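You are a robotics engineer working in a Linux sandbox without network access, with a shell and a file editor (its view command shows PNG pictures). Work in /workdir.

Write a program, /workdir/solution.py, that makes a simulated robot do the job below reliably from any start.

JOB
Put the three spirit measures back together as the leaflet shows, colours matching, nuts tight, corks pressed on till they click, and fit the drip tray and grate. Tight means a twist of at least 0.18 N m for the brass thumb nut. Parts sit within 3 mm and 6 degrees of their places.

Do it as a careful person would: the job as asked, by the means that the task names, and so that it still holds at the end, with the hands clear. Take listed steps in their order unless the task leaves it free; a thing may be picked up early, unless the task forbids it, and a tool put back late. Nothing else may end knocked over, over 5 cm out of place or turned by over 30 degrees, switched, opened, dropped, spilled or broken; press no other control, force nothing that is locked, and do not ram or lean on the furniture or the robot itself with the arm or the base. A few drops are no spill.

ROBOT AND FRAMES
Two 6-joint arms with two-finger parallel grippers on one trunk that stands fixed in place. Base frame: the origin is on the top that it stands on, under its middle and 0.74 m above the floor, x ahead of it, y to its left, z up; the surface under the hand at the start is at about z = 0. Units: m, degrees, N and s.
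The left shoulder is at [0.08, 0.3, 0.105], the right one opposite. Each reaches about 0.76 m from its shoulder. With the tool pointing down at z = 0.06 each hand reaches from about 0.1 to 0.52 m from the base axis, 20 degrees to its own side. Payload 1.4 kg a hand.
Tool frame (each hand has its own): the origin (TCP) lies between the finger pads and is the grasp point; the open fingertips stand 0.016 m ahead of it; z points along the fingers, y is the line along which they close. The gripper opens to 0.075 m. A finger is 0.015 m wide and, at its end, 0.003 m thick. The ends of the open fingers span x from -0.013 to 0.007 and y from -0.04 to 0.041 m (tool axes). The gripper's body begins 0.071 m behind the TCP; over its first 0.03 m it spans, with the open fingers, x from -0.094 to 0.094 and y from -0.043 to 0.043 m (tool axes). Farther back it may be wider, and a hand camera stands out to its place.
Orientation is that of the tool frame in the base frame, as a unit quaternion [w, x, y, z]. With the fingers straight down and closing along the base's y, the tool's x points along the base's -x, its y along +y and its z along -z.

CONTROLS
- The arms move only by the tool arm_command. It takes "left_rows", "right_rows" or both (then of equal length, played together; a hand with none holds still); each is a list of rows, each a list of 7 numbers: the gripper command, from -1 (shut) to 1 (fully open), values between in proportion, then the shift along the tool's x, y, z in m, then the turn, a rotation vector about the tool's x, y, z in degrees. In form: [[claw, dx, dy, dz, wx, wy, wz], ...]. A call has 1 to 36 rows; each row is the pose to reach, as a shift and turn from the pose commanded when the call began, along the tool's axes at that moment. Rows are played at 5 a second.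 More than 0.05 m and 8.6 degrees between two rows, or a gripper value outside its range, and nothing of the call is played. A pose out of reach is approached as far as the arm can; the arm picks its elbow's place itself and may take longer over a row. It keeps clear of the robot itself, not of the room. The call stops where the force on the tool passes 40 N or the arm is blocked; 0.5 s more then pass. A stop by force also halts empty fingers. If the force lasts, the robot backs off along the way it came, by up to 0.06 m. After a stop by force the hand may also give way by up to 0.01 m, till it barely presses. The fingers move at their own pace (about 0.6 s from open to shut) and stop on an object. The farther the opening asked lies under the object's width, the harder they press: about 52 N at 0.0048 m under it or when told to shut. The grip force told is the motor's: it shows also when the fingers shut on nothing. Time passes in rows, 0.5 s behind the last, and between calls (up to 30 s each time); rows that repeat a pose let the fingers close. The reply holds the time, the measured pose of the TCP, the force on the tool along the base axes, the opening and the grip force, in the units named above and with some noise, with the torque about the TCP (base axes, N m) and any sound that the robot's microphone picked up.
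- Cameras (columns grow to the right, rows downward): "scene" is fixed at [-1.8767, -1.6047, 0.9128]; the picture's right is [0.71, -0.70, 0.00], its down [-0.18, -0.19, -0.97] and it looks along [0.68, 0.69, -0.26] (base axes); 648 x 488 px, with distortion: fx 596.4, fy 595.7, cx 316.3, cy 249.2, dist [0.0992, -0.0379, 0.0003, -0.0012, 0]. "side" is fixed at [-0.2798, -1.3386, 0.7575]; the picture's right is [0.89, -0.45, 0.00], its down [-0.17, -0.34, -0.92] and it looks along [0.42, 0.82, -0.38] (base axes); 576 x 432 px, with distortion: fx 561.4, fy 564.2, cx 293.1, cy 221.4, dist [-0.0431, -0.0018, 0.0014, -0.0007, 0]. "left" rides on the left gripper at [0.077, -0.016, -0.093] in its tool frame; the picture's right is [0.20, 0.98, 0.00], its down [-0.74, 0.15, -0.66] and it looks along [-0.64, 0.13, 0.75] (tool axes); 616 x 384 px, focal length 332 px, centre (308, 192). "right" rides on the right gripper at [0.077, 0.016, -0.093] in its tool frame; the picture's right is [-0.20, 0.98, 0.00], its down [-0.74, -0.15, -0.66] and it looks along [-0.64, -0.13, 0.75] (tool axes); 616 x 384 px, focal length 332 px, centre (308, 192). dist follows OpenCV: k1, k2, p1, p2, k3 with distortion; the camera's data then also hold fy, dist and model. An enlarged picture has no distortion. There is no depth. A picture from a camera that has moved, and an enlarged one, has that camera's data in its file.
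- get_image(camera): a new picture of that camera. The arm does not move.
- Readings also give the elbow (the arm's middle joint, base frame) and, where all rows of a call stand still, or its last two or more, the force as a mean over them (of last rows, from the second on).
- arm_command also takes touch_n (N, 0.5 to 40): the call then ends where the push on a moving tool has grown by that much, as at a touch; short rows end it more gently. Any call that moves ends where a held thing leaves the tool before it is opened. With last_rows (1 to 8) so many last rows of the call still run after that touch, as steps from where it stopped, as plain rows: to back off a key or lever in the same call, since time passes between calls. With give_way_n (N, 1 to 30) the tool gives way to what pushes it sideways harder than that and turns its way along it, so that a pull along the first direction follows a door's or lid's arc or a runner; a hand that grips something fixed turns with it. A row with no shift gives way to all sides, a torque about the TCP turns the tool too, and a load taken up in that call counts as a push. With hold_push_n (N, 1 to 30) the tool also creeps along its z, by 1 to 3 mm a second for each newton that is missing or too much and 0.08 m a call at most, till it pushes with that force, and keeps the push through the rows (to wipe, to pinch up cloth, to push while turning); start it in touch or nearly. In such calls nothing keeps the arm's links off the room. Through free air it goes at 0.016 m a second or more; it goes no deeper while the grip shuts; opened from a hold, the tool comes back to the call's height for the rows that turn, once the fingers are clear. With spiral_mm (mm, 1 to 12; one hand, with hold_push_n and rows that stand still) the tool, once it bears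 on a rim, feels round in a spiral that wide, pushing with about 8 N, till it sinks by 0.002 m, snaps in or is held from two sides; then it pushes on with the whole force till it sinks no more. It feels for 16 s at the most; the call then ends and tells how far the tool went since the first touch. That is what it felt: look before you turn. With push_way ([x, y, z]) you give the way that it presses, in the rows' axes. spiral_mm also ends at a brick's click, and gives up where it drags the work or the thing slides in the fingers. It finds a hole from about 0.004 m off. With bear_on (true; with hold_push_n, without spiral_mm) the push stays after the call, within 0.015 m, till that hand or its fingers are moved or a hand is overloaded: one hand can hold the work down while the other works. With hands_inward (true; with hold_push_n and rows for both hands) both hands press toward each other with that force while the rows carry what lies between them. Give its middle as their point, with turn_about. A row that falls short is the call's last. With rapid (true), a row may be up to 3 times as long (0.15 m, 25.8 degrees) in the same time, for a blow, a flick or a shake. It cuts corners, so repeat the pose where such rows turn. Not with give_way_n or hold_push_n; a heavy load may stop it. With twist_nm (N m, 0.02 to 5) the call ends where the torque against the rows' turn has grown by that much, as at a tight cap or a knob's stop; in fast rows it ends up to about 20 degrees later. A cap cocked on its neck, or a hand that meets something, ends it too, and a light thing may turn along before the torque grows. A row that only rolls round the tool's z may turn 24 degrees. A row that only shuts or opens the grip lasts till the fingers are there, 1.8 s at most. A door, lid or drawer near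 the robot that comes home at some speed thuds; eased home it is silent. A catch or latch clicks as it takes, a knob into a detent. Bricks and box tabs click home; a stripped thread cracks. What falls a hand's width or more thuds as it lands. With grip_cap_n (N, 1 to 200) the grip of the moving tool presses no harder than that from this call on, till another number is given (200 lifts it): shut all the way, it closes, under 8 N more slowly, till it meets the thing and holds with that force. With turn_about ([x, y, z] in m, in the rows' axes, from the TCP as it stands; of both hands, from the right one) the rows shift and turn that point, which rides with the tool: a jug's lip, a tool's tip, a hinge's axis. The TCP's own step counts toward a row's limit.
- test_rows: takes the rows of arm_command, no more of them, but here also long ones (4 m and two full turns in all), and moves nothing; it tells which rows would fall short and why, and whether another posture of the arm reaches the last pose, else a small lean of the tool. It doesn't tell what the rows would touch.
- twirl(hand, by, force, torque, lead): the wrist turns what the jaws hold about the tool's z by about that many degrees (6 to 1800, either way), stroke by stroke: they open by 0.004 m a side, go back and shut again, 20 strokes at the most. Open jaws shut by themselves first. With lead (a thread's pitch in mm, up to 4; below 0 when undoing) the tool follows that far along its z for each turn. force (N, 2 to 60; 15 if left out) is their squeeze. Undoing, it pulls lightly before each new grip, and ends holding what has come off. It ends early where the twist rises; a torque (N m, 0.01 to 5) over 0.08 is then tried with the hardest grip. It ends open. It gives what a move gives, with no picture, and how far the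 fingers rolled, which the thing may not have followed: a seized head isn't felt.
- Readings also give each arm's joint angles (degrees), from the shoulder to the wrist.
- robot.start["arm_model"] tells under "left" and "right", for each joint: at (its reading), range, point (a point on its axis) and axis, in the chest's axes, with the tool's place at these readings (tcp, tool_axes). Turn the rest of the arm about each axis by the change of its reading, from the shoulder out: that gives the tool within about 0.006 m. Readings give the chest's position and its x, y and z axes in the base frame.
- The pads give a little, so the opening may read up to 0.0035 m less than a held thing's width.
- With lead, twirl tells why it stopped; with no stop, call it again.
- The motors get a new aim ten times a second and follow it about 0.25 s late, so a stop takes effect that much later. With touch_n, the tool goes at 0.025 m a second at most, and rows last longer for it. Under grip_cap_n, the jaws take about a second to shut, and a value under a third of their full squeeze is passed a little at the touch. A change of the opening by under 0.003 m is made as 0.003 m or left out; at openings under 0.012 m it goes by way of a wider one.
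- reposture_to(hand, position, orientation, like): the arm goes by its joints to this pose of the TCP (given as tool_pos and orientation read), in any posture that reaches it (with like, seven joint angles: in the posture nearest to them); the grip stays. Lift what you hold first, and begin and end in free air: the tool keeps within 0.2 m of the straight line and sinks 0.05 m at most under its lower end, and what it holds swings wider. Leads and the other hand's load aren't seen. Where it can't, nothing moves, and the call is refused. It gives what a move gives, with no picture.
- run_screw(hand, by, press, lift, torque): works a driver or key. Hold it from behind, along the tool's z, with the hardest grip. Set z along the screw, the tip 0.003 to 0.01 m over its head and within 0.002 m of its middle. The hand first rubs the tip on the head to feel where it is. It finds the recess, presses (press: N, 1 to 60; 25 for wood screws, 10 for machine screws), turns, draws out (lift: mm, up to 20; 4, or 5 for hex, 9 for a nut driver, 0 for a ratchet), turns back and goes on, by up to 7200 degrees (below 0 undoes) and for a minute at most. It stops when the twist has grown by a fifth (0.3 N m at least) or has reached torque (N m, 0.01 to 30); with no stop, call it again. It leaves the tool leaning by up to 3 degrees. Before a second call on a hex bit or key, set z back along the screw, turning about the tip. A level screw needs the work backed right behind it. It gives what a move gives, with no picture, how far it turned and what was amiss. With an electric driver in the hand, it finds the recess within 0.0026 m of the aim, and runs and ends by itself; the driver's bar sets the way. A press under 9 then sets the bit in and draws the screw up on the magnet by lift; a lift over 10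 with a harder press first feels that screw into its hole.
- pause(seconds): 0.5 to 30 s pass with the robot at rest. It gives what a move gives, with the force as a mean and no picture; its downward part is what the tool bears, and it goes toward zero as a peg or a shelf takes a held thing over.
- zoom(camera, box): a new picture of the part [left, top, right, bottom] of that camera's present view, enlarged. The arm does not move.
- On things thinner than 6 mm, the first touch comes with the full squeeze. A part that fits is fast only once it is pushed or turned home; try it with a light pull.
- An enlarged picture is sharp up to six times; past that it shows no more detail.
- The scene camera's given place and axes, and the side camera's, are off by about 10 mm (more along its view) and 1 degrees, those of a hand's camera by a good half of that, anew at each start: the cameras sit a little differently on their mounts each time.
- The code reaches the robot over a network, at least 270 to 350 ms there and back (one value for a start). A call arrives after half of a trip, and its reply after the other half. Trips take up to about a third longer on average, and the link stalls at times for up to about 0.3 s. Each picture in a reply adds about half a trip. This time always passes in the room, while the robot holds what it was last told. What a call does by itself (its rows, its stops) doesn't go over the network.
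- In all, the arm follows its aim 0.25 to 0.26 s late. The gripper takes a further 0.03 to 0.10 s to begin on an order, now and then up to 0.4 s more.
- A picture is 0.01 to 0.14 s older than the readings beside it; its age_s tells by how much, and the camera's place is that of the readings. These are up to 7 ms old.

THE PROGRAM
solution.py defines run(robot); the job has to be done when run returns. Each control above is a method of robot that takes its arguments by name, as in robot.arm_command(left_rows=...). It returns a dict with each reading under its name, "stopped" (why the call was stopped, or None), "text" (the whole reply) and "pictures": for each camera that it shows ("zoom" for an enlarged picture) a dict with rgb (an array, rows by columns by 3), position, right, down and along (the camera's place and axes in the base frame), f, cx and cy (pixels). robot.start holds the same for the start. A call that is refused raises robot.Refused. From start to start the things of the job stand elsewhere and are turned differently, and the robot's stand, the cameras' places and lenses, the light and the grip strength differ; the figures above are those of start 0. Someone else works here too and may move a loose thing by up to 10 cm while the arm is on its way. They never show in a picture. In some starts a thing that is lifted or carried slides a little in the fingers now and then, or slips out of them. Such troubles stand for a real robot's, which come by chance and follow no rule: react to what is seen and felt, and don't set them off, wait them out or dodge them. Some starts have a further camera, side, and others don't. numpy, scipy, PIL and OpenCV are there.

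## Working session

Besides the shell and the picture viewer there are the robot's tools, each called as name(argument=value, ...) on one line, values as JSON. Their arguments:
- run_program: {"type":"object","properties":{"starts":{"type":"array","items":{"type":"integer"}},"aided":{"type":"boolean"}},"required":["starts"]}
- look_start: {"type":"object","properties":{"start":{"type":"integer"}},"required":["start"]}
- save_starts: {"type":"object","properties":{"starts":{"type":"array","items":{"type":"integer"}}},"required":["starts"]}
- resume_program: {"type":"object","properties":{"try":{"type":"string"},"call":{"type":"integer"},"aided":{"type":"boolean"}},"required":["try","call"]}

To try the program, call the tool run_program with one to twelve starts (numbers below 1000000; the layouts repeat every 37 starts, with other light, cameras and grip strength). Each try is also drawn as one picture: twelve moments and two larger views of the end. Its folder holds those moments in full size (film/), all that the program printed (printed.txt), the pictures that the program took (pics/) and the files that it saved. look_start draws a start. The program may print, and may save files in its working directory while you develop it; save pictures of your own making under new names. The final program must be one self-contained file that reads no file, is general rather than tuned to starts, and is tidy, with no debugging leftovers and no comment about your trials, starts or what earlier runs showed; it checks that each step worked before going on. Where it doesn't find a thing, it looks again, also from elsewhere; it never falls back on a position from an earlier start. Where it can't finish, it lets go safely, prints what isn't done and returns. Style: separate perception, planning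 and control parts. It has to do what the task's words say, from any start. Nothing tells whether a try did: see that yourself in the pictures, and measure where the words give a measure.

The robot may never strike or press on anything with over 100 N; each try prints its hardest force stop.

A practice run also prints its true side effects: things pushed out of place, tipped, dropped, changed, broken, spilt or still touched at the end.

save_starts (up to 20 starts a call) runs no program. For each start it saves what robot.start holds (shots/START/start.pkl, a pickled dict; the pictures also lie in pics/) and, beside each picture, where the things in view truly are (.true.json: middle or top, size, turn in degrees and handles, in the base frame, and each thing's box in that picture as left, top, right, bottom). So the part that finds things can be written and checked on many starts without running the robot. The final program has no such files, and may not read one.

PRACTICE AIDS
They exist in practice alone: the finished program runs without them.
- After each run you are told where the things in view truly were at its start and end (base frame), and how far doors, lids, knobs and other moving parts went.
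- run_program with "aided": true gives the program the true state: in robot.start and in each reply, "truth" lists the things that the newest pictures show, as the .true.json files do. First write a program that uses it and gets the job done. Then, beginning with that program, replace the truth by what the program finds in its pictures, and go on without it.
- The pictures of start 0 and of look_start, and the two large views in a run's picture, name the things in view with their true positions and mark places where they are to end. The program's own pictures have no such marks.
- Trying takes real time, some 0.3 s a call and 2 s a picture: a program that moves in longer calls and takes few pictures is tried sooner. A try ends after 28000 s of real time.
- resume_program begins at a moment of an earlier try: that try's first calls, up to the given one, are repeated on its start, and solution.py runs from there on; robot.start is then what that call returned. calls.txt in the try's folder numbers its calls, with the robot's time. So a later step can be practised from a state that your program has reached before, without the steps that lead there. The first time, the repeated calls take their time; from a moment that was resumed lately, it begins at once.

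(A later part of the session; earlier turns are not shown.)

```bash
cd /workdir; cat src/head.py src/geom.py src/coll.py src/things.py
```

```text
"""Puts the bank of three spirit measures together with two arms and their hand cameras."""
import copy
import itertools

import cv2
import numpy as np
from scipy import ndimage
from scipy.spatial.transform import Rotation

HANDS = ('left', 'right')
UP = np.array([0.0, 0.0, 1.0])


# ---------------------------------------------------------------- geometry

def unit(v):
    v = np.asarray(v, float)
    return v / (np.linalg.norm(v, axis=-1, keepdims=True) + 1e-12)


def wrap(angle):
    return (angle + np.pi) % (2 * np.pi) - np.pi


def about(axis, angle):
    """The rotation matrices about axis 0, 1 or 2 for an angle or an array of angles."""
    angle = np.asarray(angle, float)
    i, j = (axis + 1) % 3, (axis + 2) % 3
    R = np.zeros(angle.shape + (3, 3))
    R[..., axis, axis] = 1
    R[..., i, i] = R[..., j, j] = np.cos(angle)
    R[..., j, i] = np.sin(angle)
    R[..., i, j] = -np.sin(angle)
    return R


def turn_of(R):
    return Rotation.from_matrix(R).as_rotvec()


def turn_by(vector):
    return Rotation.from_rotvec(vector).as_matrix()


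def turn_between(a, b):
    """The smallest rotation that takes direction a to direction b."""
    axis = np.cross(a, b)
    return turn_by(unit(axis) * np.arctan2(np.linalg.norm(axis), np.dot(a, b)))


def heading_of(v):
    return np.arctan2(v[1], v[0])


def corners_of(low, high):
    return np.array(list(itertools.product(*zip(low, high))))


class Pose:
    """A rigid transform, or an array of them: p is the origin, the columns of R are the axes."""

    def __init__(self, p=(0, 0, 0), R=None):
        self.p = np.array(p, float)
        self.R = np.eye(3) if R is None else np.array(R, float)

    @staticmethod
    def stack(poses):
        return Pose([pose.p for pose in poses], [pose.R for pose in poses])

    def __getitem__(self, index):
        return Pose(self.p[index], self.R[index])

    def __matmul__(self, other):
        if isinstance(other, Pose):
            return Pose(self.p + (self.R @ other.p[..., None])[..., 0], self.R @ other.R)
        return np.asarray(other, float) @ self.R.T + self.p

    def inv(self):
        return Pose(-self.R.T @ self.p, self.R.T)

    def shifted(self, d):
        return Pose(self.p + d, self.R)

    def raised(self, height):
        return self.shifted(height * UP)

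    def nudged(self, x, pivot):
        """Shifted by x[:3] and turned by the rotation vector x[3:] about the pivot."""
        turn = turn_by(x[3:])
        return Pose(pivot + turn @ (self.p - pivot) + x[:3], turn @ self.R)

    def offset_from(self, other, pivot):
        """The x for which other.nudged(x, pivot) is this pose."""
        turn = self.R @ other.R.T
        return np.r_[self.p - pivot - turn @ (other.p - pivot), turn_of(turn)]

    def toward(self, other, share):
        return self.nudged(share * other.offset_from(self, self.p), self.p)


# ---------------------------------------------------------------- kinematics
# Joints: base yaw, shoulder, elbow, wrist pitch, wrist swing, roll (radians, the same senses for both arms).

ARM_BASE = {'left': np.array([0.06, 0.3, 0.105]), 'right': np.array([0.06, -0.3, 0.105])}
SHOULDER, UPPER_ARM, FOREARM = np.array([0.02, 0, 0]), np.array([0, 0, 0.264]), np.array([0.245, 0, 0.06])
WRIST, HAND = np.array([0.074, 0, 0]), np.array([0.044, 0, 0.1663])
TOOL_AT_ZERO = np.array([[0, 0, 1.0], [0, 1, 0], [-1, 0, 0]])
JOINT_LOW = np.radians([-148, -88, -88, -88, -88, -118])
JOINT_HIGH = np.radians([148, 118, 80, 88, 88, 118])


def arm_frames(hand, q):
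    """For joint angles (..., 6): the places of shoulder, elbow, wrist, swing joint and TCP, and the link axes."""
    q = np.asarray(q, float)
    base = about(2, q[..., 0])
    upper, fore, wrist = (base @ about(1, q[..., 1:n].sum(-1)) for n in (2, 3, 4))
    tool = wrist @ about(2, q[..., 4]) @ about(0, q[..., 5]) @ TOOL_AT_ZERO
    steps = [ARM_BASE[hand] + base @ SHOULDER, upper @ UPPER_ARM, fore @ FOREARM, wrist @ WRIST, tool @ HAND]
    return np.cumsum(steps, axis=0), (base, upper, fore, wrist, tool)


def forward(hand, q):
    places, axes = arm_frames(hand, q)
    return Pose(places[-1], axes[-1])


def jacobian(hand, q):
    """How the TCP shifts and the tool turns for a small turn of each joint."""
    places, (base, _, _, wrist, tool) = arm_frames(hand, q)
    axes = np.array([UP, base[:, 1], base[:, 1], base[:, 1], wrist[:, 2], tool[:, 2]])
    on_axis = np.array([ARM_BASE[hand], *places[:4], places[3]])
    return np.vstack([np.cross(axes, places[-1] - on_axis).T, axes.T])


def inverse(hand, p, R):
    """Joint angles for tool places (..., 3) and orientations (..., 3, 3); NaN where the arm is too short."""
    w = p - R @ HAND - ARM_BASE[hand]
    yaw = np.arctan2(w[..., 1], w[..., 0])
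    rest = about(2, -yaw) @ R @ TOOL_AT_ZERO.T
    swing = np.arcsin(np.clip(rest[..., 1, 0], -1, 1))
    pitch = np.arctan2(-rest[..., 2, 0], rest[..., 0, 0])
    rest = about(2, -swing) @ about(1, -pitch) @ rest
    out = np.hypot(w[..., 0], w[..., 1]) - SHOULDER[0] - WRIST[0] * np.cos(pitch)
    up = w[..., 2] + WRIST[0] * np.sin(pitch)
    span, upper = np.hypot(out, up), UPPER_ARM[2]
    cosine = (upper ** 2 + span ** 2 - FOREARM @ FOREARM) / (2 * upper * span)
    shoulder = np.arctan2(out, up) - np.arccos(np.where(np.abs(cosine) < 1, cosine, np.nan))
    fore = np.arctan2(FOREARM[2], FOREARM[0]) - np.arctan2(up - upper * np.cos(shoulder), out - upper * np.sin(shoulder))
    roll = np.arctan2(rest[..., 2, 1], rest[..., 1, 1])
    return np.stack([yaw, shoulder, fore - shoulder, pitch - fore, swing, roll], axis=-1)


def joint_room(q):
    """Degrees to the nearest joint limit; far below zero where there is no solution."""
    return np.degrees(np.nan_to_num(np.minimum(q - JOINT_LOW, JOINT_HIGH - q).min(-1), nan=-9))


def tool_axes(heading, lean):
    """Fingers down and closing level, the camera facing 'heading', the fingertips leaning that way by 'lean'."""
    return about(2, heading) @ about(1, np.pi / 2 - np.asarray(lean)) @ TOOL_AT_ZERO


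def mirrored(hand, degrees):
    """Joint angles for either hand from those of the right one."""
    return np.radians(degrees) * ((-1, 1, 1, 1, -1, -1) if hand == 'left' else 1)


# ---------------------------------------------------------------- planning: room and paths

FINGER_BALLS = np.array([       # x, distance outside the pad, z, radius (tool axes)
    [-0.003, 0.0015, 0.012, 0.004], [-0.005, 0.002, 0.005, 0.005], [-0.012, 0.002, -0.002, 0.005],
    [-0.003, 0.002, -0.003, 0.005], [-0.006, 0.004, -0.013, 0.007], [-0.020, 0.004, -0.015, 0.007],
    [-0.007, 0.008, -0.029, 0.010], [-0.028, 0.008, -0.031, 0.010], [-0.008, 0.011, -0.047, 0.013],
    [-0.032, 0.011, -0.047, 0.013], [-0.052, 0.011, -0.049, 0.013], [-0.009, 0.012, -0.066, 0.015],
    [-0.034, 0.012, -0.066, 0.015], [-0.058, 0.012, -0.066, 0.015], [-0.080, 0.012, -0.070, 0.015]])
BODY_BALLS = np.array(
    [[x, y, -0.086, 0.017] for x in (-0.011, -0.034, -0.057, -0.079) for y in (-0.028, 0.0, 0.028)]
    + [[-0.044, 0.0, z, 0.032] for z in (-0.115, -0.14, -0.166)])
CAMERA_BALLS = np.array([[0.0, 0.003, -0.122, 0.008], [0.02, 0.007, -0.117, 0.008], [0.04, 0.011, -0.112, 0.008],
                         [0.06, 0.014, -0.107, 0.008], [0.085, 0.018, -0.103, 0.022]])
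TRUNK_POSTS = [(0.0, 0.0, 0.049, 0.042), (0.0, 0.0, 0.041, 0.1)]
TRUNK_BALLS = np.array([[-0.37 * z, 0.0, 0.1 + z, 0.026] for z in np.arange(0, 0.45, 0.025)] + [[-0.13, 0.0, 0.63, 0.1]])
ARM_RADIUS = 0.044          # of the base column and the upper arm, as the hand has to respect them


def side_of(hand):
    return 1 if hand == 'right' else -1


def hand_balls(hand, gap, load=None):
    """Balls (x, y, z, radius) in the tool frame that cover the hand and what it holds."""
    finger = FINGER_BALLS + (0, gap / 2, 0, 0)
    balls = [finger, finger * (1, -1, 1, 1), BODY_BALLS, CAMERA_BALLS * (1, side_of(hand), 1, 1)]
    return np.vstack(balls if load is None else balls + [load])


def arm_balls(hand, q, balls):
    """Centres (n, m, 3) and radii (m) of the hand's balls and of those that cover the arm, for postures (n, 6)."""
    (shoulder, elbow, wrist, swing, tcp), axes = arm_frames(hand, q)
    crook = elbow + axes[2] @ (0.04, 0, 0.06)
    links = [(shoulder + (elbow - shoulder) * t, 0.04) for t in (0.4, 0.6, 0.8, 1.0)]
    links += [(crook + (wrist - crook) * t, 0.036) for t in (0.0, 0.25, 0.5, 0.75, 1.0)]
    links += [((wrist + swing) / 2, 0.038), (swing + axes[3] @ (0, 0, 0.055), 0.036)]
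    centres = np.concatenate([tcp[:, None] + balls[:, :3] @ axes[4].swapaxes(1, 2),
                              np.stack([centre for centre, _ in links], axis=1)], axis=1)
    return centres, np.r_[balls[:, 3], [radius for _, radius in links]]


def own_clearance(hand, q, centres, radii):
    """The least gap between the hand's balls and the arm's own base column and upper arm."""
    places, axes = arm_frames(hand, q)
    along, rel = axes[1][:, None, :, 2], centres - places[0][:, None]
    upper = np.linalg.norm(rel - along * (rel * along).sum(-1, keepdims=True).clip(0, UPPER_ARM[2]), axis=-1)
    rel = centres - ARM_BASE[hand]
    column = np.linalg.norm(rel - UP * rel[..., 2:].clip(None, 0), axis=-1)
    return (np.minimum(upper, column) - radii).min(1) - ARM_RADIUS


class Obstacles:
    """The room and the upright cylinders, boxes and balls that an arm has to keep clear of."""

    def __init__(self, room=None):
        self.room, self.posts, self.boxes, self.balls = room, list(TRUNK_POSTS), [], TRUNK_BALLS

    def add_post(self, x, y, radius, top):
        self.posts.append((x, y, radius, top))

    def add_box(self, pose, low, high):
        self.boxes.append((pose, np.add(low, high) / 2, np.subtract(high, low) / 2))

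    def distance(self, points):
        """From each point (..., 3) to the nearest obstacle."""
        shape, points = points.shape[:-1], points.reshape(-1, 3).astype(np.float32)
        x, y, radius, top = np.array(self.posts, np.float32).T
        out, up = np.hypot(points[:, :1] - x, points[:, 1:2] - y) - radius, points[:, 2:] - top
        nearest = (np.hypot(out.clip(0), up.clip(0)) + np.maximum(out, up).clip(None, 0)).min(1)
        for pose, middle, half in self.boxes:
            out = np.abs((points - pose.p) @ pose.R - middle) - half
            nearest = np.minimum(nearest, np.linalg.norm(out.clip(0), axis=1) + out.max(1).clip(None, 0))
        centres, radii = self.balls[:, :3].astype(np.float32), self.balls[:, 3].astype(np.float32)
        squared = (points ** 2).sum(1)[:, None] - 2 * points @ centres.T + (centres ** 2).sum(1)
        nearest = np.minimum(nearest, (np.sqrt(squared.clip(0)) - radii).min(1))
        if self.room:
            nearest = np.minimum(nearest, self.room.distance(points))
        return nearest.reshape(shape)

    def clearance(self, hand, q, balls, table_margin=0.0):
        """The least gap between the arm and the obstacles or the table, for postures (n, 6).

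        Near the fingertips the table counts as table_margin farther away, so that they may go down to it."""
        q = np.atleast_2d(q)
        valid = joint_room(q) > 0
        gaps = np.full(len(q), -1.0)
        if valid.any():
            centres, radii = arm_balls(hand, q[valid], balls)
            near_tips = np.r_[balls[:, 2] > -0.035, np.zeros(len(radii) - len(balls), bool)]
            above_table = centres[..., 2] + table_margin * near_tips
            gaps[valid] = np.minimum((np.minimum(self.distance(centres), above_table) - radii).min(1),
                                     own_clearance(hand, q[valid], centres[:, :len(balls)], balls[:, 3]))
        return gaps


JOINT_LEVER = np.array([0.45, 0.45, 0.35, 0.3, 0.3, 0.25])     # rough travel of the hand (m) per radian


def travel(a, b):
    return np.linalg.norm((np.asarray(b) - a) * JOINT_LEVER, axis=-1)


def plan_path(hand, start, goal, obstacles, balls, margin=0.025):
    """Corners of a joint path from start to goal. Close to its ends it may be as tight as they are."""
    ends = np.clip([start, goal], JOINT_LOW + 1e-3, JOINT_HIGH - 1e-3)
    allowed = np.minimum(obstacles.clearance(hand, ends, balls), margin) - 0.002

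    def is_free(a, b):
        q = np.linspace(a, b, int(travel(a, b) / 0.012) + 2)
        need = np.minimum(margin, np.minimum(allowed[0] + 0.15 * travel(ends[0], q), allowed[1] + 0.15 * travel(ends[1], q)))
        return (obstacles.clearance(hand, q, balls) >= need).all()

    def shortened(path):
        kept = [0]
        while kept[-1] < len(path) - 1:
            kept.append(next(j for j in range(len(path) - 1, kept[-1], -1)
                             if j == kept[-1] + 1 or is_free(path[kept[-1]], path[j])))
        return [path[i] for i in kept]

    if is_free(*ends):
        return list(ends)
    random = np.random.default_rng(0)
    middle = ends.mean(0)
    lifts = [np.radians([0, -s, -e, 0, 0, 0]) for s, e in ((12, 0), (12, 12), (30, 0), (25, 20), (45, 5))]
    routes = [[middle + lift] for lift in lifts] + [[ends[0] + a, ends[1] + b] for a in lifts for b in lifts]
    routes += [[end + lift] for end in ends for lift in lifts]
    for route in sorted(([ends[0], *via, ends[1]] for via in routes), key=lambda r: travel(r[:-1], r[1:]).sum()):
        if all(is_free(a, b) for a, b in zip(route, route[1:])):
            return shortened(route)
    trees = [[[ends[0]]], [[ends[1]]]]
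    for attempt in range(1200):
        grown, other = trees[attempt % 2], trees[1 - attempt % 2]
        aim = ends[0] + random.uniform(-0.2, 1.2) * (ends[1] - ends[0]) + random.normal(size=6) * 0.5
        branch = min(grown, key=lambda b: travel(b[-1], aim))
        tip = branch[-1] + (aim - branch[-1]) * min(1, 0.12 / travel(branch[-1], aim))
        if is_free(branch[-1], tip):
            grown.append(branch + [tip])
            link = min(other, key=lambda b: travel(b[-1], tip))
            if is_free(tip, link[-1]):
                path = grown[-1] + link[::-1]
                return shortened(path[::-1] if attempt % 2 else path)
    return None


# ---------------------------------------------------------------- the things of the job
# Station frame: the origin is on the table under the green rod, x points to the back, y to the red rod.

COLOURS = ('red', 'green', 'yellow')
ROD_Y = {'red': 0.085, 'green': 0.0, 'yellow': -0.085}
ROD_TOP = {'red': 0.1893, 'green': 0.2033, 'yellow': 0.2233}
PIN_LENGTH, THREAD_LENGTH = 0.0245, 0.01
PLATE_LOW, PLATE_HIGH = (-0.102, -0.1342, 0.0), (0.039, 0.1342, 0.0056)
BEAM_LOW, BEAM_HIGH = (-0.0276, -0.1243, 0.0534), (0.0276, 0.1243, 0.078)
SEAT_RADIUS, SEAT_TOP = 0.01524, 0.0944
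RIB_TOP, TRAY_X = 0.0097, -0.0698
CORNERS = ((1, 1), (1, -1), (-1, -1), (-1, 1))


def rod_shape(colour):
    top = ROD_TOP[colour]
    thread = top - PIN_LENGTH - THREAD_LENGTH
    shape = Shape()
    shape.cylinder(SEAT_RADIUS, BEAM_HIGH[2], 0.0911, rims=(0.5, 1))
    shape.circle(0.0134, SEAT_TOP)
    shape.posts.append((0, 0, 0.0134, 0.0911, SEAT_TOP))
    shape.cylinder(0.00397, SEAT_TOP, thread, rims=(0, 0), step=0.0025)
    shape.cylinder(0.00394, thread, top - PIN_LENGTH, rims=(0, 0), weight=0.5)
    shape.cylinder(0.0028, top - 0.023, top - 0.0013, rims=(0, 0.5), step=0.0015)
    shape.circle(0.002, top)
    return shape


def base_shape():
    """The station with nothing on it."""
    shape = Shape()
    shape.box(PLATE_LOW, PLATE_HIGH, weight=0)
    (front, right, _), (back, left, top) = PLATE_LOW, PLATE_HIGH
    for x in (front, back):
        shape.line((x, right + 0.008, top), (x, left - 0.008, top), step=0.006)
    shape.box(BEAM_LOW, BEAM_HIGH, rounding=0.0016, step=0.004)
    for side in (1, -1):
        shape.line((front + 0.008, side * left, top), (back - 0.008, side * left, top), step=0.004)
        shape.box((-0.02, side * 0.11 - 0.008, 0), (0.02, side * 0.11 + 0.008, BEAM_LOW[2]), weight=0)
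        for x, y, half in ((TRAY_X, 0.113, (0.014, 0.0017)), (-0.1003, 0.075, (0.0017, 0.014)),
                           (-0.0393, 0.075, (0.0017, 0.014))):
            middle = np.array([x, side * y])
            shape.box((*middle - half, top), (*middle + half, RIB_TOP), step=0.0042)
    for colour, y in ROD_Y.items():
        shape.include(rod_shape(colour), np.array([0, y, 0]))
        shape.outline([(-0.0282, y + 0.019 + i * 0.0082, 0.0654 + j * 0.00745) for i, j in CORNERS])
        shape.line((-0.028, y, 0.0613), (-0.046, y, 0.0613), 0.0039)
        shape.box((-0.052, y - 0.003, 0.0466), (-0.027, y + 0.003, 0.0646), weight=0)
    return shape


# Fingers, in the tool frame, with y counted outward from the pad.
FINGER_EDGES = np.array([
    [[3.3, 0, 16], [-7.4, 0, 16.1]], [[-7.4, 0, 16.1], [-23.7, 0, -2.1]], [[3.3, 0, 16], [3.6, 2.2, 16.5]],
    [[3.6, 3.1, 15.6], [3.8, 7.7, -11.3]], [[3.8, 7.7, -11.3], [2.3, 13.1, -22.6]]]) / 1000
FINGER_HULLS = [np.array(corners) / 1000 for corners in (
    [[3.5, 0, 16.5], [-7.5, 0, 16.5], [3.6, 3.2, 16.5], [-7.5, 3.2, 16.5],
     [3.8, 0, -11], [3.8, 7.8, -11], [-32, 0, -11], [-32, 7.8, -11]],
    [[3.8, 0, -11], [3.8, 7.8, -11], [-32, 0, -11], [-32, 7.8, -11],
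     [3.8, 2, -70], [3.8, 25, -70], [0, 27, -48], [-85, 2, -70], [-85, 25, -70]])]
PALM_HULL = corners_of((-0.094, -0.045, -0.1), (0.007, 0.045, -0.068))
FINGER_TIP = np.array([[0.0033, 0, 0.016], [-0.0074, 0, 0.016]])
FULL_OPENING = 0.075


def fingers_shape(gap):
    shape = Shape()
    for side in (1, -1):
        for a, b in (FINGER_EDGES + (0, gap / 2, 0)) * (1, side, 1):
            shape.line(a, b, step=0.0015)
    return shape


def nominal_mount(hand):
    """The hand camera's pose in the tool frame, as built."""
    side = side_of(hand)
    right, along = unit([-0.2022 * side, 0.9793, 0]), unit([-0.6428, -0.1327 * side, 0.7545])
    return Pose((0.0775, 0.016 * side, -0.0935), np.c_[right, np.cross(along, right), along])


class Kind:
    """A sort of part. Its frame stands in the middle of its foot, z up as it sits when fitted.

    grasps are tool poses in that frame, symmetries the poses in which the part looks the same, and rests the
    ways it can lie on the table. It is held by a place 'width' wide, with 'squeeze' newtons."""

    def __init__(self, name, colour, shape, half_size, height, width, squeeze, grasps, symmetries, rests):
        self.name, self.colour, self.shape, self.half_size, self.height = name, colour, shape, np.array(half_size), height
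        self.width, self.squeeze, self.rests = width, squeeze, rests
        self.grasps, self.symmetries = Pose.stack(grasps), Pose.stack(symmetries)
        self.round = half_size[0] == half_size[1]
        self.middle = np.array([0, 0, height / 2])
        around = np.radians(np.arange(0, 360, 30 if self.round else 90) + 45)
        rim = np.c_[np.cos(around), np.sin(around)] * half_size * (1.04 if self.round else 2 ** 0.5)
        self.hull = np.array([(x, y, z) for x, y in rim for z in (0, height)])
        cells = [max(1, round(size / 0.016)) for size in (2 * half_size[0], 2 * half_size[1], height)]
        grid = itertools.product(*[(np.arange(n) + 0.5) / n - 0.5 for n in cells])
        self.cells = np.array([c for c in grid if not self.round or np.hypot(*c[:2]) < 0.4]) * (*2 * self.half_size, height)
        self.cells += self.middle
        self.cell_radius = min(0.011, 0.7 * height)


def grasp_at(point, heading, lean, floor, depth=0.009):
    """The tool with the given point between its pads, raised where its tips would reach below 'floor'."""
    tool = Pose(point, tool_axes(heading, lean)) @ Pose((0.003, 0, -depth))
    return tool.raised(max(0.0, floor - (tool @ FINGER_TIP)[:, 2].min()))


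def round_kind(name, colour, profile, rings, squeeze, hold, floor, depth=0.009, reversible=True):
    radius, height = np.max(profile, axis=0)
    grasps = [grasp_at((0, 0, hold), 0, lean, floor, depth) for lean in LEANS]
    turned_over = Pose((0, 0, height), about(1, np.pi))
    spins = [Pose(R=about(2, spin)) for spin in np.radians(np.arange(0, 360, 10))]
    rests = [Pose(), Pose((-height / 2, 0, radius), about(1, np.pi / 2))] + [turned_over] * (not reversible)
    return Kind(name, colour, Shape().turned(profile, rings), (radius, radius), height, 2 * radius, squeeze, grasps,
                spins, rests)


def drum_kind(name, colour, radius, height, chamfer, hole, squeeze, floor):
    low, high = chamfer, height - chamfer
    rings = [(radius, low, 1), (radius, high, 1), (radius - chamfer, height, 0.4), (radius - chamfer, 0, 0.4),
             (hole, height, 1), (hole, 0, 1)]
    profile = [(radius - chamfer, 0), (radius, low), (radius, high), (radius - chamfer, height)]
    return round_kind(name, colour, profile, rings, squeeze, height / 2, floor)


def tube_kind(colour, height):
    radius = 0.0195
    rings = [(radius, z, weight) for edge, weight in ((0, 0.3), (BAND[0], 1), (BAND[1], 1)) for z in (edge, height - edge)]
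    return round_kind(colour + ' tube', colour, [(radius, 0), (radius, height)], rings, 20, height - 0.028, 0.01, depth=0.005)


def head_kind(colour):
    profile = [(0.015, 0), (0.015, 0.002), (0.0152, 0.004), (0.0152, 0.0064), (0.0215, 0.0064), (0.0215, 0.0194), (0.0209, 0.02)]
    rings = [(0.0215, 0.007, 1), (0.0215, 0.0194, 1), (0.0209, 0.02, 0.4), (0.0056, 0.02, 1), (0.0145, 0, 0.3)]
    return round_kind(colour + ' head', colour, profile, rings, 30, 0.0135, 0.005, reversible=False)


def cork_kind():
    profile = [(0.0105, 0), (0.0114, 0.001), (0.0114, 0.0181), (0.0087, 0.03)]
    rings = [(0.0114, 0.001, 1), (0.0114, 0.0181, 0.5), (0.0087, 0.03, 1), (0.0042, 0, 1), (0.0028, 0.03, 1)]
    return round_kind('cork', 'tan', profile, rings, 200, 0.011, 0.002, reversible=False)


def long_kind(name, shape, half_size, height, holds, floor):
    grasps = [grasp_at(hold, side * np.pi / 2, lean, floor) for hold in holds for side in (1, -1)
              for lean in LEANS[np.abs(LEANS) < 0.7]]
    return Kind(name, None, shape, half_size, height, 0.003, 200, grasps, [Pose(), Pose(R=about(2, np.pi))], [Pose()])


def tray_kind():
    shape = Shape()
    shape.box((-0.0272, -0.11, 0), (0.0272, 0.11, 0.0173), rounding=0.0013, step=0.004)
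    shape.outline([(0.025 * i, 0.1072 * j, 0.0173) for i, j in CORNERS], step=0.004, weight=0.3)
    return long_kind('tray', shape, (0.0272, 0.11), 0.0173, [(-0.026, 0, 0.013)], 0.0065)


def grate_kind():
    shape = Shape()
    for x in np.arange(-2, 3) * 0.01018:
        shape.box((x - 0.00255, -0.1055, 0.01), (x + 0.00255, 0.1055, 0.0128), weight=0)
        shape.outline([(x + 0.00255 * i, 0.1055 * j, 0.0128) for i, j in CORNERS], step=0.005)
    for y in (0.042, -0.042):
        shape.box((-0.0015, y - 0.0118, 0.0128), (0.0015, y + 0.0118, 0.026), step=0.002)
    return long_kind('grate', shape, (0.023, 0.1055), 0.026, [(0, 0.04, 0.021)], 0.0145)


SPIGOT, TRAY_FLOOR = 0.007, 0.003
BAND = (0.0108, 0.0154)         # of a tube, from either end
LEANS = np.radians(np.arange(-175, 181, 5))
RING = drum_kind('ring', 'orange', 0.022, 0.008, 0.0007, 0.0157, 8, 0.001)
FLOAT = drum_kind('float', 'blue', 0.0105, 0.0171, 0.0006, 0.00585, 25, 0.003)
NUT = drum_kind('nut', 'yellow', 0.0132, 0.012, 0.0006, 0.0052, 25, 0.0025)
TUBES = {colour: tube_kind(colour, height) for colour, height in zip(COLOURS, (0.055, 0.069, 0.089))}
HEADS = {colour: head_kind(colour) for colour in COLOURS}
CORK, TRAY, GRATE = cork_kind(), tray_kind(), grate_kind()
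```

```bash
cd /workdir; cat src/track.py src/calib.py
```

```text
# ---------------------------------------------------------------- perception: fitting shapes to pictures

SLACK = 0.0003              # a solid does not hide what lies this little under its skin
EDGE_CONTRAST = 0.05        # change of log colour per pixel that counts as half an edge


class Shape:
    """Edge samples of a rigid thing, and the solids that may hide them."""

    def __init__(self):
        self.rows = np.zeros((0, 8))    # point, tangent, signed radius of a rounded edge, weight
        self.boxes = []                 # low corner, high corner
        self.posts = []                 # x, y, radius, bottom, top

    def _add(self, points, tangents, radius, weight):
        ones = np.ones((len(points), 1))
        self.rows = np.vstack([self.rows, np.hstack([points, tangents * ones, radius * ones, weight * ones])])

    def line(self, a, b, radius=0.0, step=0.003, weight=1.0, taper=0.0):
        a, b = np.array(a, float), np.array(b, float)
        n = max(2, round(np.linalg.norm(b - a) / step))
        share = (np.arange(n)[:, None] + 0.5) / n
        for side in (1, -1) if radius else (0,):
            self._add(a + share * (b - a), unit(b - a), side * (radius + taper * share), weight)

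    def outline(self, corners, **options):
        for a, b in zip(corners, np.roll(corners, 1, axis=0)):
            self.line(a, b, **options)

    def circle(self, radius, z, x=0.0, y=0.0, step=0.002, weight=1.0):
        t = np.linspace(0, 2 * np.pi, max(12, round(2 * np.pi * radius / step)), endpoint=False)
        self._add(np.c_[x + radius * np.cos(t), y + radius * np.sin(t), z + 0 * t],
                  np.c_[-np.sin(t), np.cos(t), 0 * t], 0.0, weight)

    def cylinder(self, radius, bottom, top, x=0.0, y=0.0, step=0.002, rims=(1, 1), weight=1.0):
        self.line((x, y, bottom), (x, y, top), radius, step, weight)
        for z, rim in zip((bottom, top), rims):
            if rim:
                self.circle(radius, z, x, y, step, weight * rim)
        self.posts.append((x, y, radius, bottom, top))

    def turned(self, profile, rings, step=0.0012):
        """A round body from its outer profile of (radius, z), with rings of (radius, z, weight) that show on it."""
        for (r0, z0), (r1, z1) in zip(profile, profile[1:]):
            if z1 - z0 > 2 * step:
                self.line((0, 0, z0), (0, 0, z1), r0, step, taper=r1 - r0)
            slices = 1 + int(abs(r1 - r0) / 0.0007) if z1 > z0 else 0
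            for a, b in zip(np.arange(slices) / max(slices, 1), np.arange(1, slices + 1) / max(slices, 1)):
                radius = min(r0 + (r1 - r0) * a, r0 + (r1 - r0) * b)
                self.posts.append((0, 0, radius, z0 + (z1 - z0) * a - SLACK * (a > 0), z0 + (z1 - z0) * b + SLACK * (b < 1)))
        for radius, z, weight in rings:
            self.circle(radius, z, step=step, weight=weight)
        return self

    def box(self, low, high, rounding=0.0, step=0.003, weight=1.0):
        ends = np.array([np.add(low, rounding), np.subtract(high, rounding)])
        for axis in range(3):
            if weight and ends[1, axis] - ends[0, axis] > step:
                for i, j in ((0, 0), (0, 1), (1, 0), (1, 1)):
                    a = np.empty(3)
                    a[axis], a[axis - 1], a[axis - 2] = ends[0, axis], ends[i, axis - 1], ends[j, axis - 2]
                    b = a.copy()
                    b[axis] = ends[1, axis]
                    self.line(a, b, rounding, step, weight)
        self.boxes.append((np.add(low, 0.3 * rounding), np.subtract(high, 0.3 * rounding)))

    def include(self, other, at, weight=1.0):
        rows = other.rows.copy()
        rows[:, :3] += at
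        rows[:, 7] *= weight
        self.rows = np.vstack([self.rows, rows[rows[:, 7] > 0]])
        self.boxes += [(low + at, high + at) for low, high in other.boxes]
        self.posts += [(x + at[0], y + at[1], r, z0 + at[2], z1 + at[2]) for x, y, r, z0, z1 in other.posts]

    def edges(self, eye):
        """Where the samples lie as seen from the eye: rounded edges move out to their silhouette."""
        points, tangents, radius = self.rows[:, :3], self.rows[:, 3:6], self.rows[:, 6:7]
        across = np.cross(tangents, points - eye)
        distance = np.linalg.norm(across, axis=1, keepdims=True) + 1e-9
        sine = np.clip(radius / distance, -0.9, 0.9)
        across /= distance
        return points + radius * (across * np.sqrt(1 - sine ** 2) + np.cross(tangents, across) * sine)

    def hides(self, points, eye):
        """Which of the points the solids hide from the eye."""
        ray = eye - points
        ray[np.abs(ray) < 1e-9] = 1e-9
        hidden = np.zeros(len(points), bool)
        for low, high in self.boxes:
            t0, t1 = (low + SLACK - points) / ray, (high - SLACK - points) / ray
            hidden |= np.minimum(t0, t1).max(1).clip(0) < np.maximum(t0, t1).min(1).clip(None, 1)
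        flat = (ray[:, :2] ** 2).sum(1)
        for x, y, radius, bottom, top in self.posts:
            rel = points[:, :2] - (x, y)
            middle = -(rel * ray[:, :2]).sum(1) / flat
            half = np.sqrt(np.maximum(middle ** 2 - ((rel ** 2).sum(1) - (radius - SLACK) ** 2) / flat, 0))
            t0, t1 = (bottom + SLACK - points[:, 2]) / ray[:, 2], (top - SLACK - points[:, 2]) / ray[:, 2]
            hidden |= (np.maximum(middle - half, np.minimum(t0, t1)).clip(0)
                       < np.minimum(middle + half, np.maximum(t0, t1)).clip(None, 1))
        return hidden


class Picture:
    """One picture with its lens; 'camera' is the camera's pose in whichever frame the caller works in."""

    def __init__(self, data, camera):
        self.rgb = np.asarray(data['rgb'])[:, :, :3]
        self.f, self.centre = data['f'], np.array([data['cx'], data['cy']]) - 0.5
        self.size = np.array(self.rgb.shape[1::-1])
        self.camera, self.maps = camera, {}
        self.blocked = np.zeros(self.rgb.shape[:2], np.uint8)
        self.tone = np.log(cv2.GaussianBlur(self.rgb.astype(np.float32), (0, 0), 0.7) + 20)

    def project(self, points):
        local = self.camera.inv() @ points
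        depth = np.maximum(local[..., 2:], 1e-3)
        return self.centre + self.f * local[..., :2] / depth

    def ray(self, pixels):
        xy = (np.asarray(pixels, float) - self.centre) / self.f
        return np.concatenate([xy, np.ones(xy.shape[:-1] + (1,))], axis=-1) @ self.camera.R.T

    def on_level(self, pixels, z):
        ray = self.ray(pixels)
        return self.camera.p + ray * ((z - self.camera.p[2]) / ray[..., 2:])

    def shows(self, pixels, border=3):
        """Which of the pixels lie in the picture and clear of the hand."""
        inside = ((pixels >= border) & (pixels <= self.size - 1 - border)).all(-1)
        u, v = np.clip(pixels, 0, self.size - 1).round().astype(int).T
        return inside & (self.blocked[v, u].T == 0)

    def block(self, points, grow=0.0):
        """Marks the outline of a convex body, given by its corners, as hidden."""
        local = self.camera.inv() @ points
        local = local[local[:, 2] > 0.005]
        if len(local) > 2:
            pixels = np.clip(self.centre + self.f * local[:, :2] / local[:, 2:], -2e4, 2e4)
            hull = cv2.convexHull(pixels.round().astype(np.int32))
            cv2.fillConvexPoly(self.blocked, hull, 1)
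            cv2.polylines(self.blocked, [hull], True, 1, 3 + round(2 * grow * self.f / local[:, 2].mean()))

    def sample(self, image, pixels):
        pixels = pixels.astype(np.float32)
        return cv2.remap(image, pixels[..., 0], pixels[..., 1], cv2.INTER_LINEAR, borderMode=cv2.BORDER_REPLICATE)

    def edge_strength(self, pixels, normals, reach):
        """Contrast across each sample's edge at whole steps from -reach to reach along its normal."""
        steps = np.arange(-reach - 1, reach + 2)[None, :, None]
        line = pixels[:, None] + steps * normals[:, None]
        along = normals[:, None, ::-1] * (1.3, -1.3)
        profile = sum(self.sample(self.tone, line + k * along) for k in (-1, 0, 1)) / 3
        strength = np.linalg.norm(profile[:, 2:] - profile[:, :-2], axis=2) / 2
        return strength * self.shows(line[:, 1:-1].reshape(-1, 2), 1).reshape(strength.shape)

    def edge_maps(self, scale):
        """At that scale, for eight directions, how much each pixel looks like an edge across that direction."""
        if scale not in self.maps:
            tone = cv2.resize(self.tone, None, fx=scale, fy=scale, interpolation=cv2.INTER_AREA)
            gx, gy = cv2.Sobel(tone, -1, 1, 0) / 8, cv2.Sobel(tone, -1, 0, 1) / 8
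            xx, xy, yy = (gx * gx).sum(2), (gx * gy).sum(2), (gy * gy).sum(2)
            angles = np.arange(8, dtype=np.float32)[:, None, None] * np.float32(np.pi / 8)
            across = np.sqrt(np.abs(xx * np.cos(angles) ** 2 + xy * np.sin(2 * angles) + yy * np.sin(angles) ** 2))
            strength = np.maximum(across - np.roll(across, 4, axis=0), 0)
            self.maps[scale] = strength / (strength + EDGE_CONTRAST)
        size = self.maps[scale].shape[:0:-1]
        clear = cv2.resize(self.blocked.astype(np.float32), size, interpolation=cv2.INTER_AREA) == 0
        return [cv2.GaussianBlur(np.where(clear, edges, np.float32(0.15)), (0, 0), 1.0) for edges in self.maps[scale]]

    def view_of(self, shape, pose):
        """The visible edge samples of a shape: indices, points, pixels and unit normals in the picture."""
        eye = pose.inv() @ self.camera.p
        local = shape.edges(eye)
        points = pose @ local
        pixels = self.project(points)
        index = np.flatnonzero(self.shows(pixels) & ((points - self.camera.p) @ self.camera.R[:, 2] > 0.02))
        index = index[~shape.hides(local[index], eye)]
        tangents = unit(self.project(points[index] + 1e-4 * shape.rows[index, 3:6] @ pose.R.T) - pixels[index])
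        return index, points[index], pixels[index], tangents[:, ::-1] * (1, -1)


def best_shift(picture, shape, poses, reach, covariance):
    """Of the poses, each moved across the view by up to reach (m), the one whose edges fit the picture best.

    Along the line of sight it is put where the covariance of its place makes it likeliest."""
    local = picture.camera.inv() @ (poses[0] @ shape.rows[:, :3].mean(0))
    depth = max(0.03, local[2])
    across = np.c_[np.eye(2), -local[:2] / depth] @ picture.camera.R.T
    to_space = covariance @ across.T @ np.linalg.inv(across @ covariance @ across.T)
    span = reach * picture.f / depth
    scale = 0.75 ** max(0, round(np.log(24 / span) / np.log(0.75)))
    k = int(span * scale) + 1
    maps = [np.pad(edges, k + 1, constant_values=0.15) for edges in picture.edge_maps(scale)]
    dv, du = np.mgrid[-k:k + 1, -k:k + 1]
    best = (0.0, poses[0])
    for pose in poses:
        index, _, pixels, normals = picture.view_of(shape, pose)
        bins = np.round(np.arctan2(normals[:, 1], normals[:, 0]) * 8 / np.pi).astype(int) % 8
        score = np.zeros(du.shape, np.float32)
        for (u, v), b, w in zip(((pixels + 0.5) * scale + 0.5).round().astype(int), bins, shape.rows[index, 7]):
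            score += w * maps[b][v:v + 2 * k + 1, u:u + 2 * k + 1]
        score *= (1 - 0.1 * (du ** 2 + dv ** 2) / k ** 2) / (shape.rows[index, 7].sum() + 10)
        if len(index) >= 8 and score.max() > best[0]:
            shift = np.array([du.flat[score.argmax()], dv.flat[score.argmax()]]) * depth / picture.f / scale
            best = (score.max(), pose.shifted(to_space @ shift))
    return best[1]


def match_edges(picture, shape, pose, blur):
    """Pairs each visible sample with the picture's likeliest edge within about 'blur' pixels."""
    index, points, pixels, normals = picture.view_of(shape, pose)
    if not len(index):
        return index, points, pixels, normals, np.zeros(0), np.zeros(0)
    reach = int(2.5 * blur) + 2
    strength = picture.edge_strength(pixels, normals, reach)
    before, here, after = strength[:, :-2], strength[:, 1:-1], strength[:, 2:]
    peak = (here >= before) & (here > after) & (before > 0) & (after > 0)
    offsets = np.arange(1 - reach, reach) + 0.5 * (before - after) / np.minimum(before + after - 2 * here, -1e-6)
    odds = peak * here ** 2 / (here ** 2 + EDGE_CONTRAST ** 2) * np.exp(-0.5 * (np.where(peak, offsets, 0) / blur) ** 2)
    best = (np.arange(len(index)), odds.argmax(1))
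    return index, points, pixels, normals, np.where(odds[best] > 0, offsets[best], 0), odds[best]


class Fit:
    """A fitted pose, what the pictures alone tell about it, and the share of the shape's edges that were found."""

    def __init__(self, pose, pivot, information, support, count):
        self.pose, self.pivot, self.information, self.support, self.count = pose, pivot, information, support, count


def fit_shape(pictures, shape, guess, spread, pivot=None, reach=0.003, starts=None, blur=0.0015):
    """Fits a shape's pose to pictures. The guess holds within 'spread' (six deviations or their covariance).

    It first seeks as far as 'reach' round the starts, or round the guess."""
    pivot = guess.p if pivot is None else pivot
    spread = np.asarray(spread, float)
    covariance = spread if spread.ndim == 2 else np.diag(spread ** 2)
    prior, pose = np.linalg.inv(covariance), best_shift(pictures[0], shape, starts or [guess], reach, covariance[:3, :3])
    if reach > 0.015:
        pose = best_shift(pictures[0], shape, [pose], reach / 3, covariance[:3, :3])
    for share in (1, 1, 0.7, 0.5, 0.35, 0.25, 0.15, 0, 0, 0):
        information, pull, found, total, count = np.zeros((6, 6)), np.zeros(6), 0.0, 1e-9, 0
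        for picture in pictures:
            pixel = np.linalg.norm(pose @ shape.rows[:, :3].mean(0) - picture.camera.p) / picture.f
            width = max(share * blur / pixel, 0.00025 / pixel, 1.0)
            index, points, pixels, normals, offsets, odds = match_edges(picture, shape, pose, width)
            local = picture.camera.inv() @ points
            slope = np.c_[normals, -(normals * local[:, :2]).sum(1) / local[:, 2]] * picture.f / local[:, 2:]
            slope = slope @ picture.camera.R.T
            jacobian = np.c_[slope, np.cross(points - pivot, slope)]
            weight = odds * shape.rows[index, 7]
            information += jacobian.T @ (jacobian * weight[:, None]) / (2 * width) ** 2
            pull += jacobian.T @ (weight * offsets) / (2 * width) ** 2
            found, total, count = found + weight.sum(), total + shape.rows[index, 7].sum(), count + len(index)
        step = np.linalg.solve(information + prior, pull - prior @ pose.offset_from(guess, pivot))
        pose = pose.nudged(step, pivot)
    return Fit(pose, pivot, information, found / total, count)


# ---------------------------------------------------------------- perception: where the hands truly are

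def gravity_torques(hand, q):
    """Roughly what the arm's weight puts on each joint (N m)."""
    (shoulder, elbow, wrist, swing, tcp), axes = arm_frames(hand, q)
    masses = [((shoulder + elbow) / 2, 1.3), ((elbow + wrist) / 2, 1.3), (swing + axes[3] @ (0, 0, 0.04), 0.4),
              (tcp + axes[4] @ (-0.04, 0, -0.115), 0.9)]
    pitch = axes[0][:, 1]
    joints = [(shoulder, pitch, 0), (elbow, pitch, 1), (wrist, pitch, 2), (swing, axes[3][:, 2], 3),
              (swing, axes[4][:, 2], 3)]
    return np.array([0.0] + [9.81 * np.cross(UP, sum(m * (c - place) for c, m in masses[first:])) @ axis
                             for place, axis, first in joints])


class Calibration:
    """A Kalman filter for the station's place and for how the links stray from the joint readings.

    Each joint has an offset, a give under gravity, a play, and a part that holds for the present posture only."""

    LOCAL = np.radians([0.2, 0.25, 0.25, 0.35, 0.35, 0.35])
    SPREAD = np.r_[np.radians([1, 1, 1, 2.5, 2.5, 2.5, 0, 0.15, 0.15, 0.7, 0.7, 0.7, 0, 0, 0, 0.3, 0.3, 0.3]), LOCAL]
    FIT_NOISE = np.diag([0.00015] * 3 + [0.001] * 3) ** 2

    def __init__(self):
        size = len(self.SPREAD)
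        self.slots = {hand: 3 + size * i + np.arange(size) for i, hand in enumerate(HANDS)}
        self.state = np.zeros(3 + 2 * size)
        self.covariance = np.diag(np.r_[0.02, 0.02, 0.06, self.SPREAD, self.SPREAD] ** 2)
        self.mounts = {hand: nominal_mount(hand) for hand in HANDS}

    @property
    def station(self):
        return Pose((*self.state[:2], 0), about(2, self.state[2]))

    def place_station(self, pose):
        self.state[:3] = (*pose.p[:2], heading_of(pose.R[:, 0]))

    @staticmethod
    def terms(hand, q):
        load = gravity_torques(hand, q)
        return np.hstack([np.eye(6), np.diag(load), np.diag(np.tanh(load / 0.1)), np.eye(6)])

    def stray(self, hand, q):
        return self.terms(hand, q) @ self.state[self.slots[hand]]

    def tool(self, hand, reading):
        return forward(hand, reading + self.stray(hand, reading))

    def camera(self, hand, reading):
        return self.tool(hand, reading) @ self.mounts[hand]

    def moved(self, hand, distance):
        """The farther the hand has gone, the less of the last posture's own error is left."""
        local, kept = self.slots[hand][-6:], np.exp(-distance / 0.25)
        self.state[local] *= kept
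        self.covariance[local] *= kept
        self.covariance[:, local] *= kept
        self.covariance[local, local] += (1 - kept ** 2) * self.LOCAL ** 2

    def apparent_shift(self, hand, reading, pivot):
        """How each entry of the state shifts and turns the station about the pivot, as this camera sees it."""
        effect = np.zeros((6, len(self.state)))
        effect[0, 0] = effect[1, 1] = effect[5, 2] = 1
        effect[:3, 2] = np.cross(UP, pivot - self.station.p)
        joints = jacobian(hand, reading)
        joints[:3] += np.cross(joints[3:].T, pivot - forward(hand, reading).p).T
        effect[:, self.slots[hand]] = -joints @ self.terms(hand, reading)
        return effect

    def spread(self, hand, reading, pivot):
        effect = self.apparent_shift(hand, reading, pivot)
        return effect @ self.covariance @ effect.T + self.FIT_NOISE

    def learn(self, hand, reading, fit):
        """Takes in a fit of the station that was made with this filter's station as guess and its spread."""
        spread = self.spread(hand, reading, fit.pivot)
        gain = self.covariance @ self.apparent_shift(hand, reading, fit.pivot).T @ np.linalg.inv(spread)
        self.state += gain @ fit.pose.offset_from(self.station, fit.pivot)
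        self.covariance -= gain @ (spread - np.linalg.inv(np.linalg.inv(spread) + fit.information)) @ gain.T


def fit_mount(hand, pictures):
    """Where the camera sits on the hand, from pictures of the open fingers that are set in the tool frame."""
    mount, shape = nominal_mount(hand), fingers_shape(FULL_OPENING)
    spread = [0.005] * 3 + [0.004] * 3
    fits = [fit_shape(pictures, shape, Pose(), spread, mount.p, reach=0.014, starts=[Pose(mount.R[:, 2] * depth)], blur=0.001)
            for depth in (-0.008, -0.004, 0.0, 0.004, 0.008)]
    best = max(fits, key=lambda fit: fit.support)
    return best.pose.inv() @ mount if best.support > 0.55 else None
```

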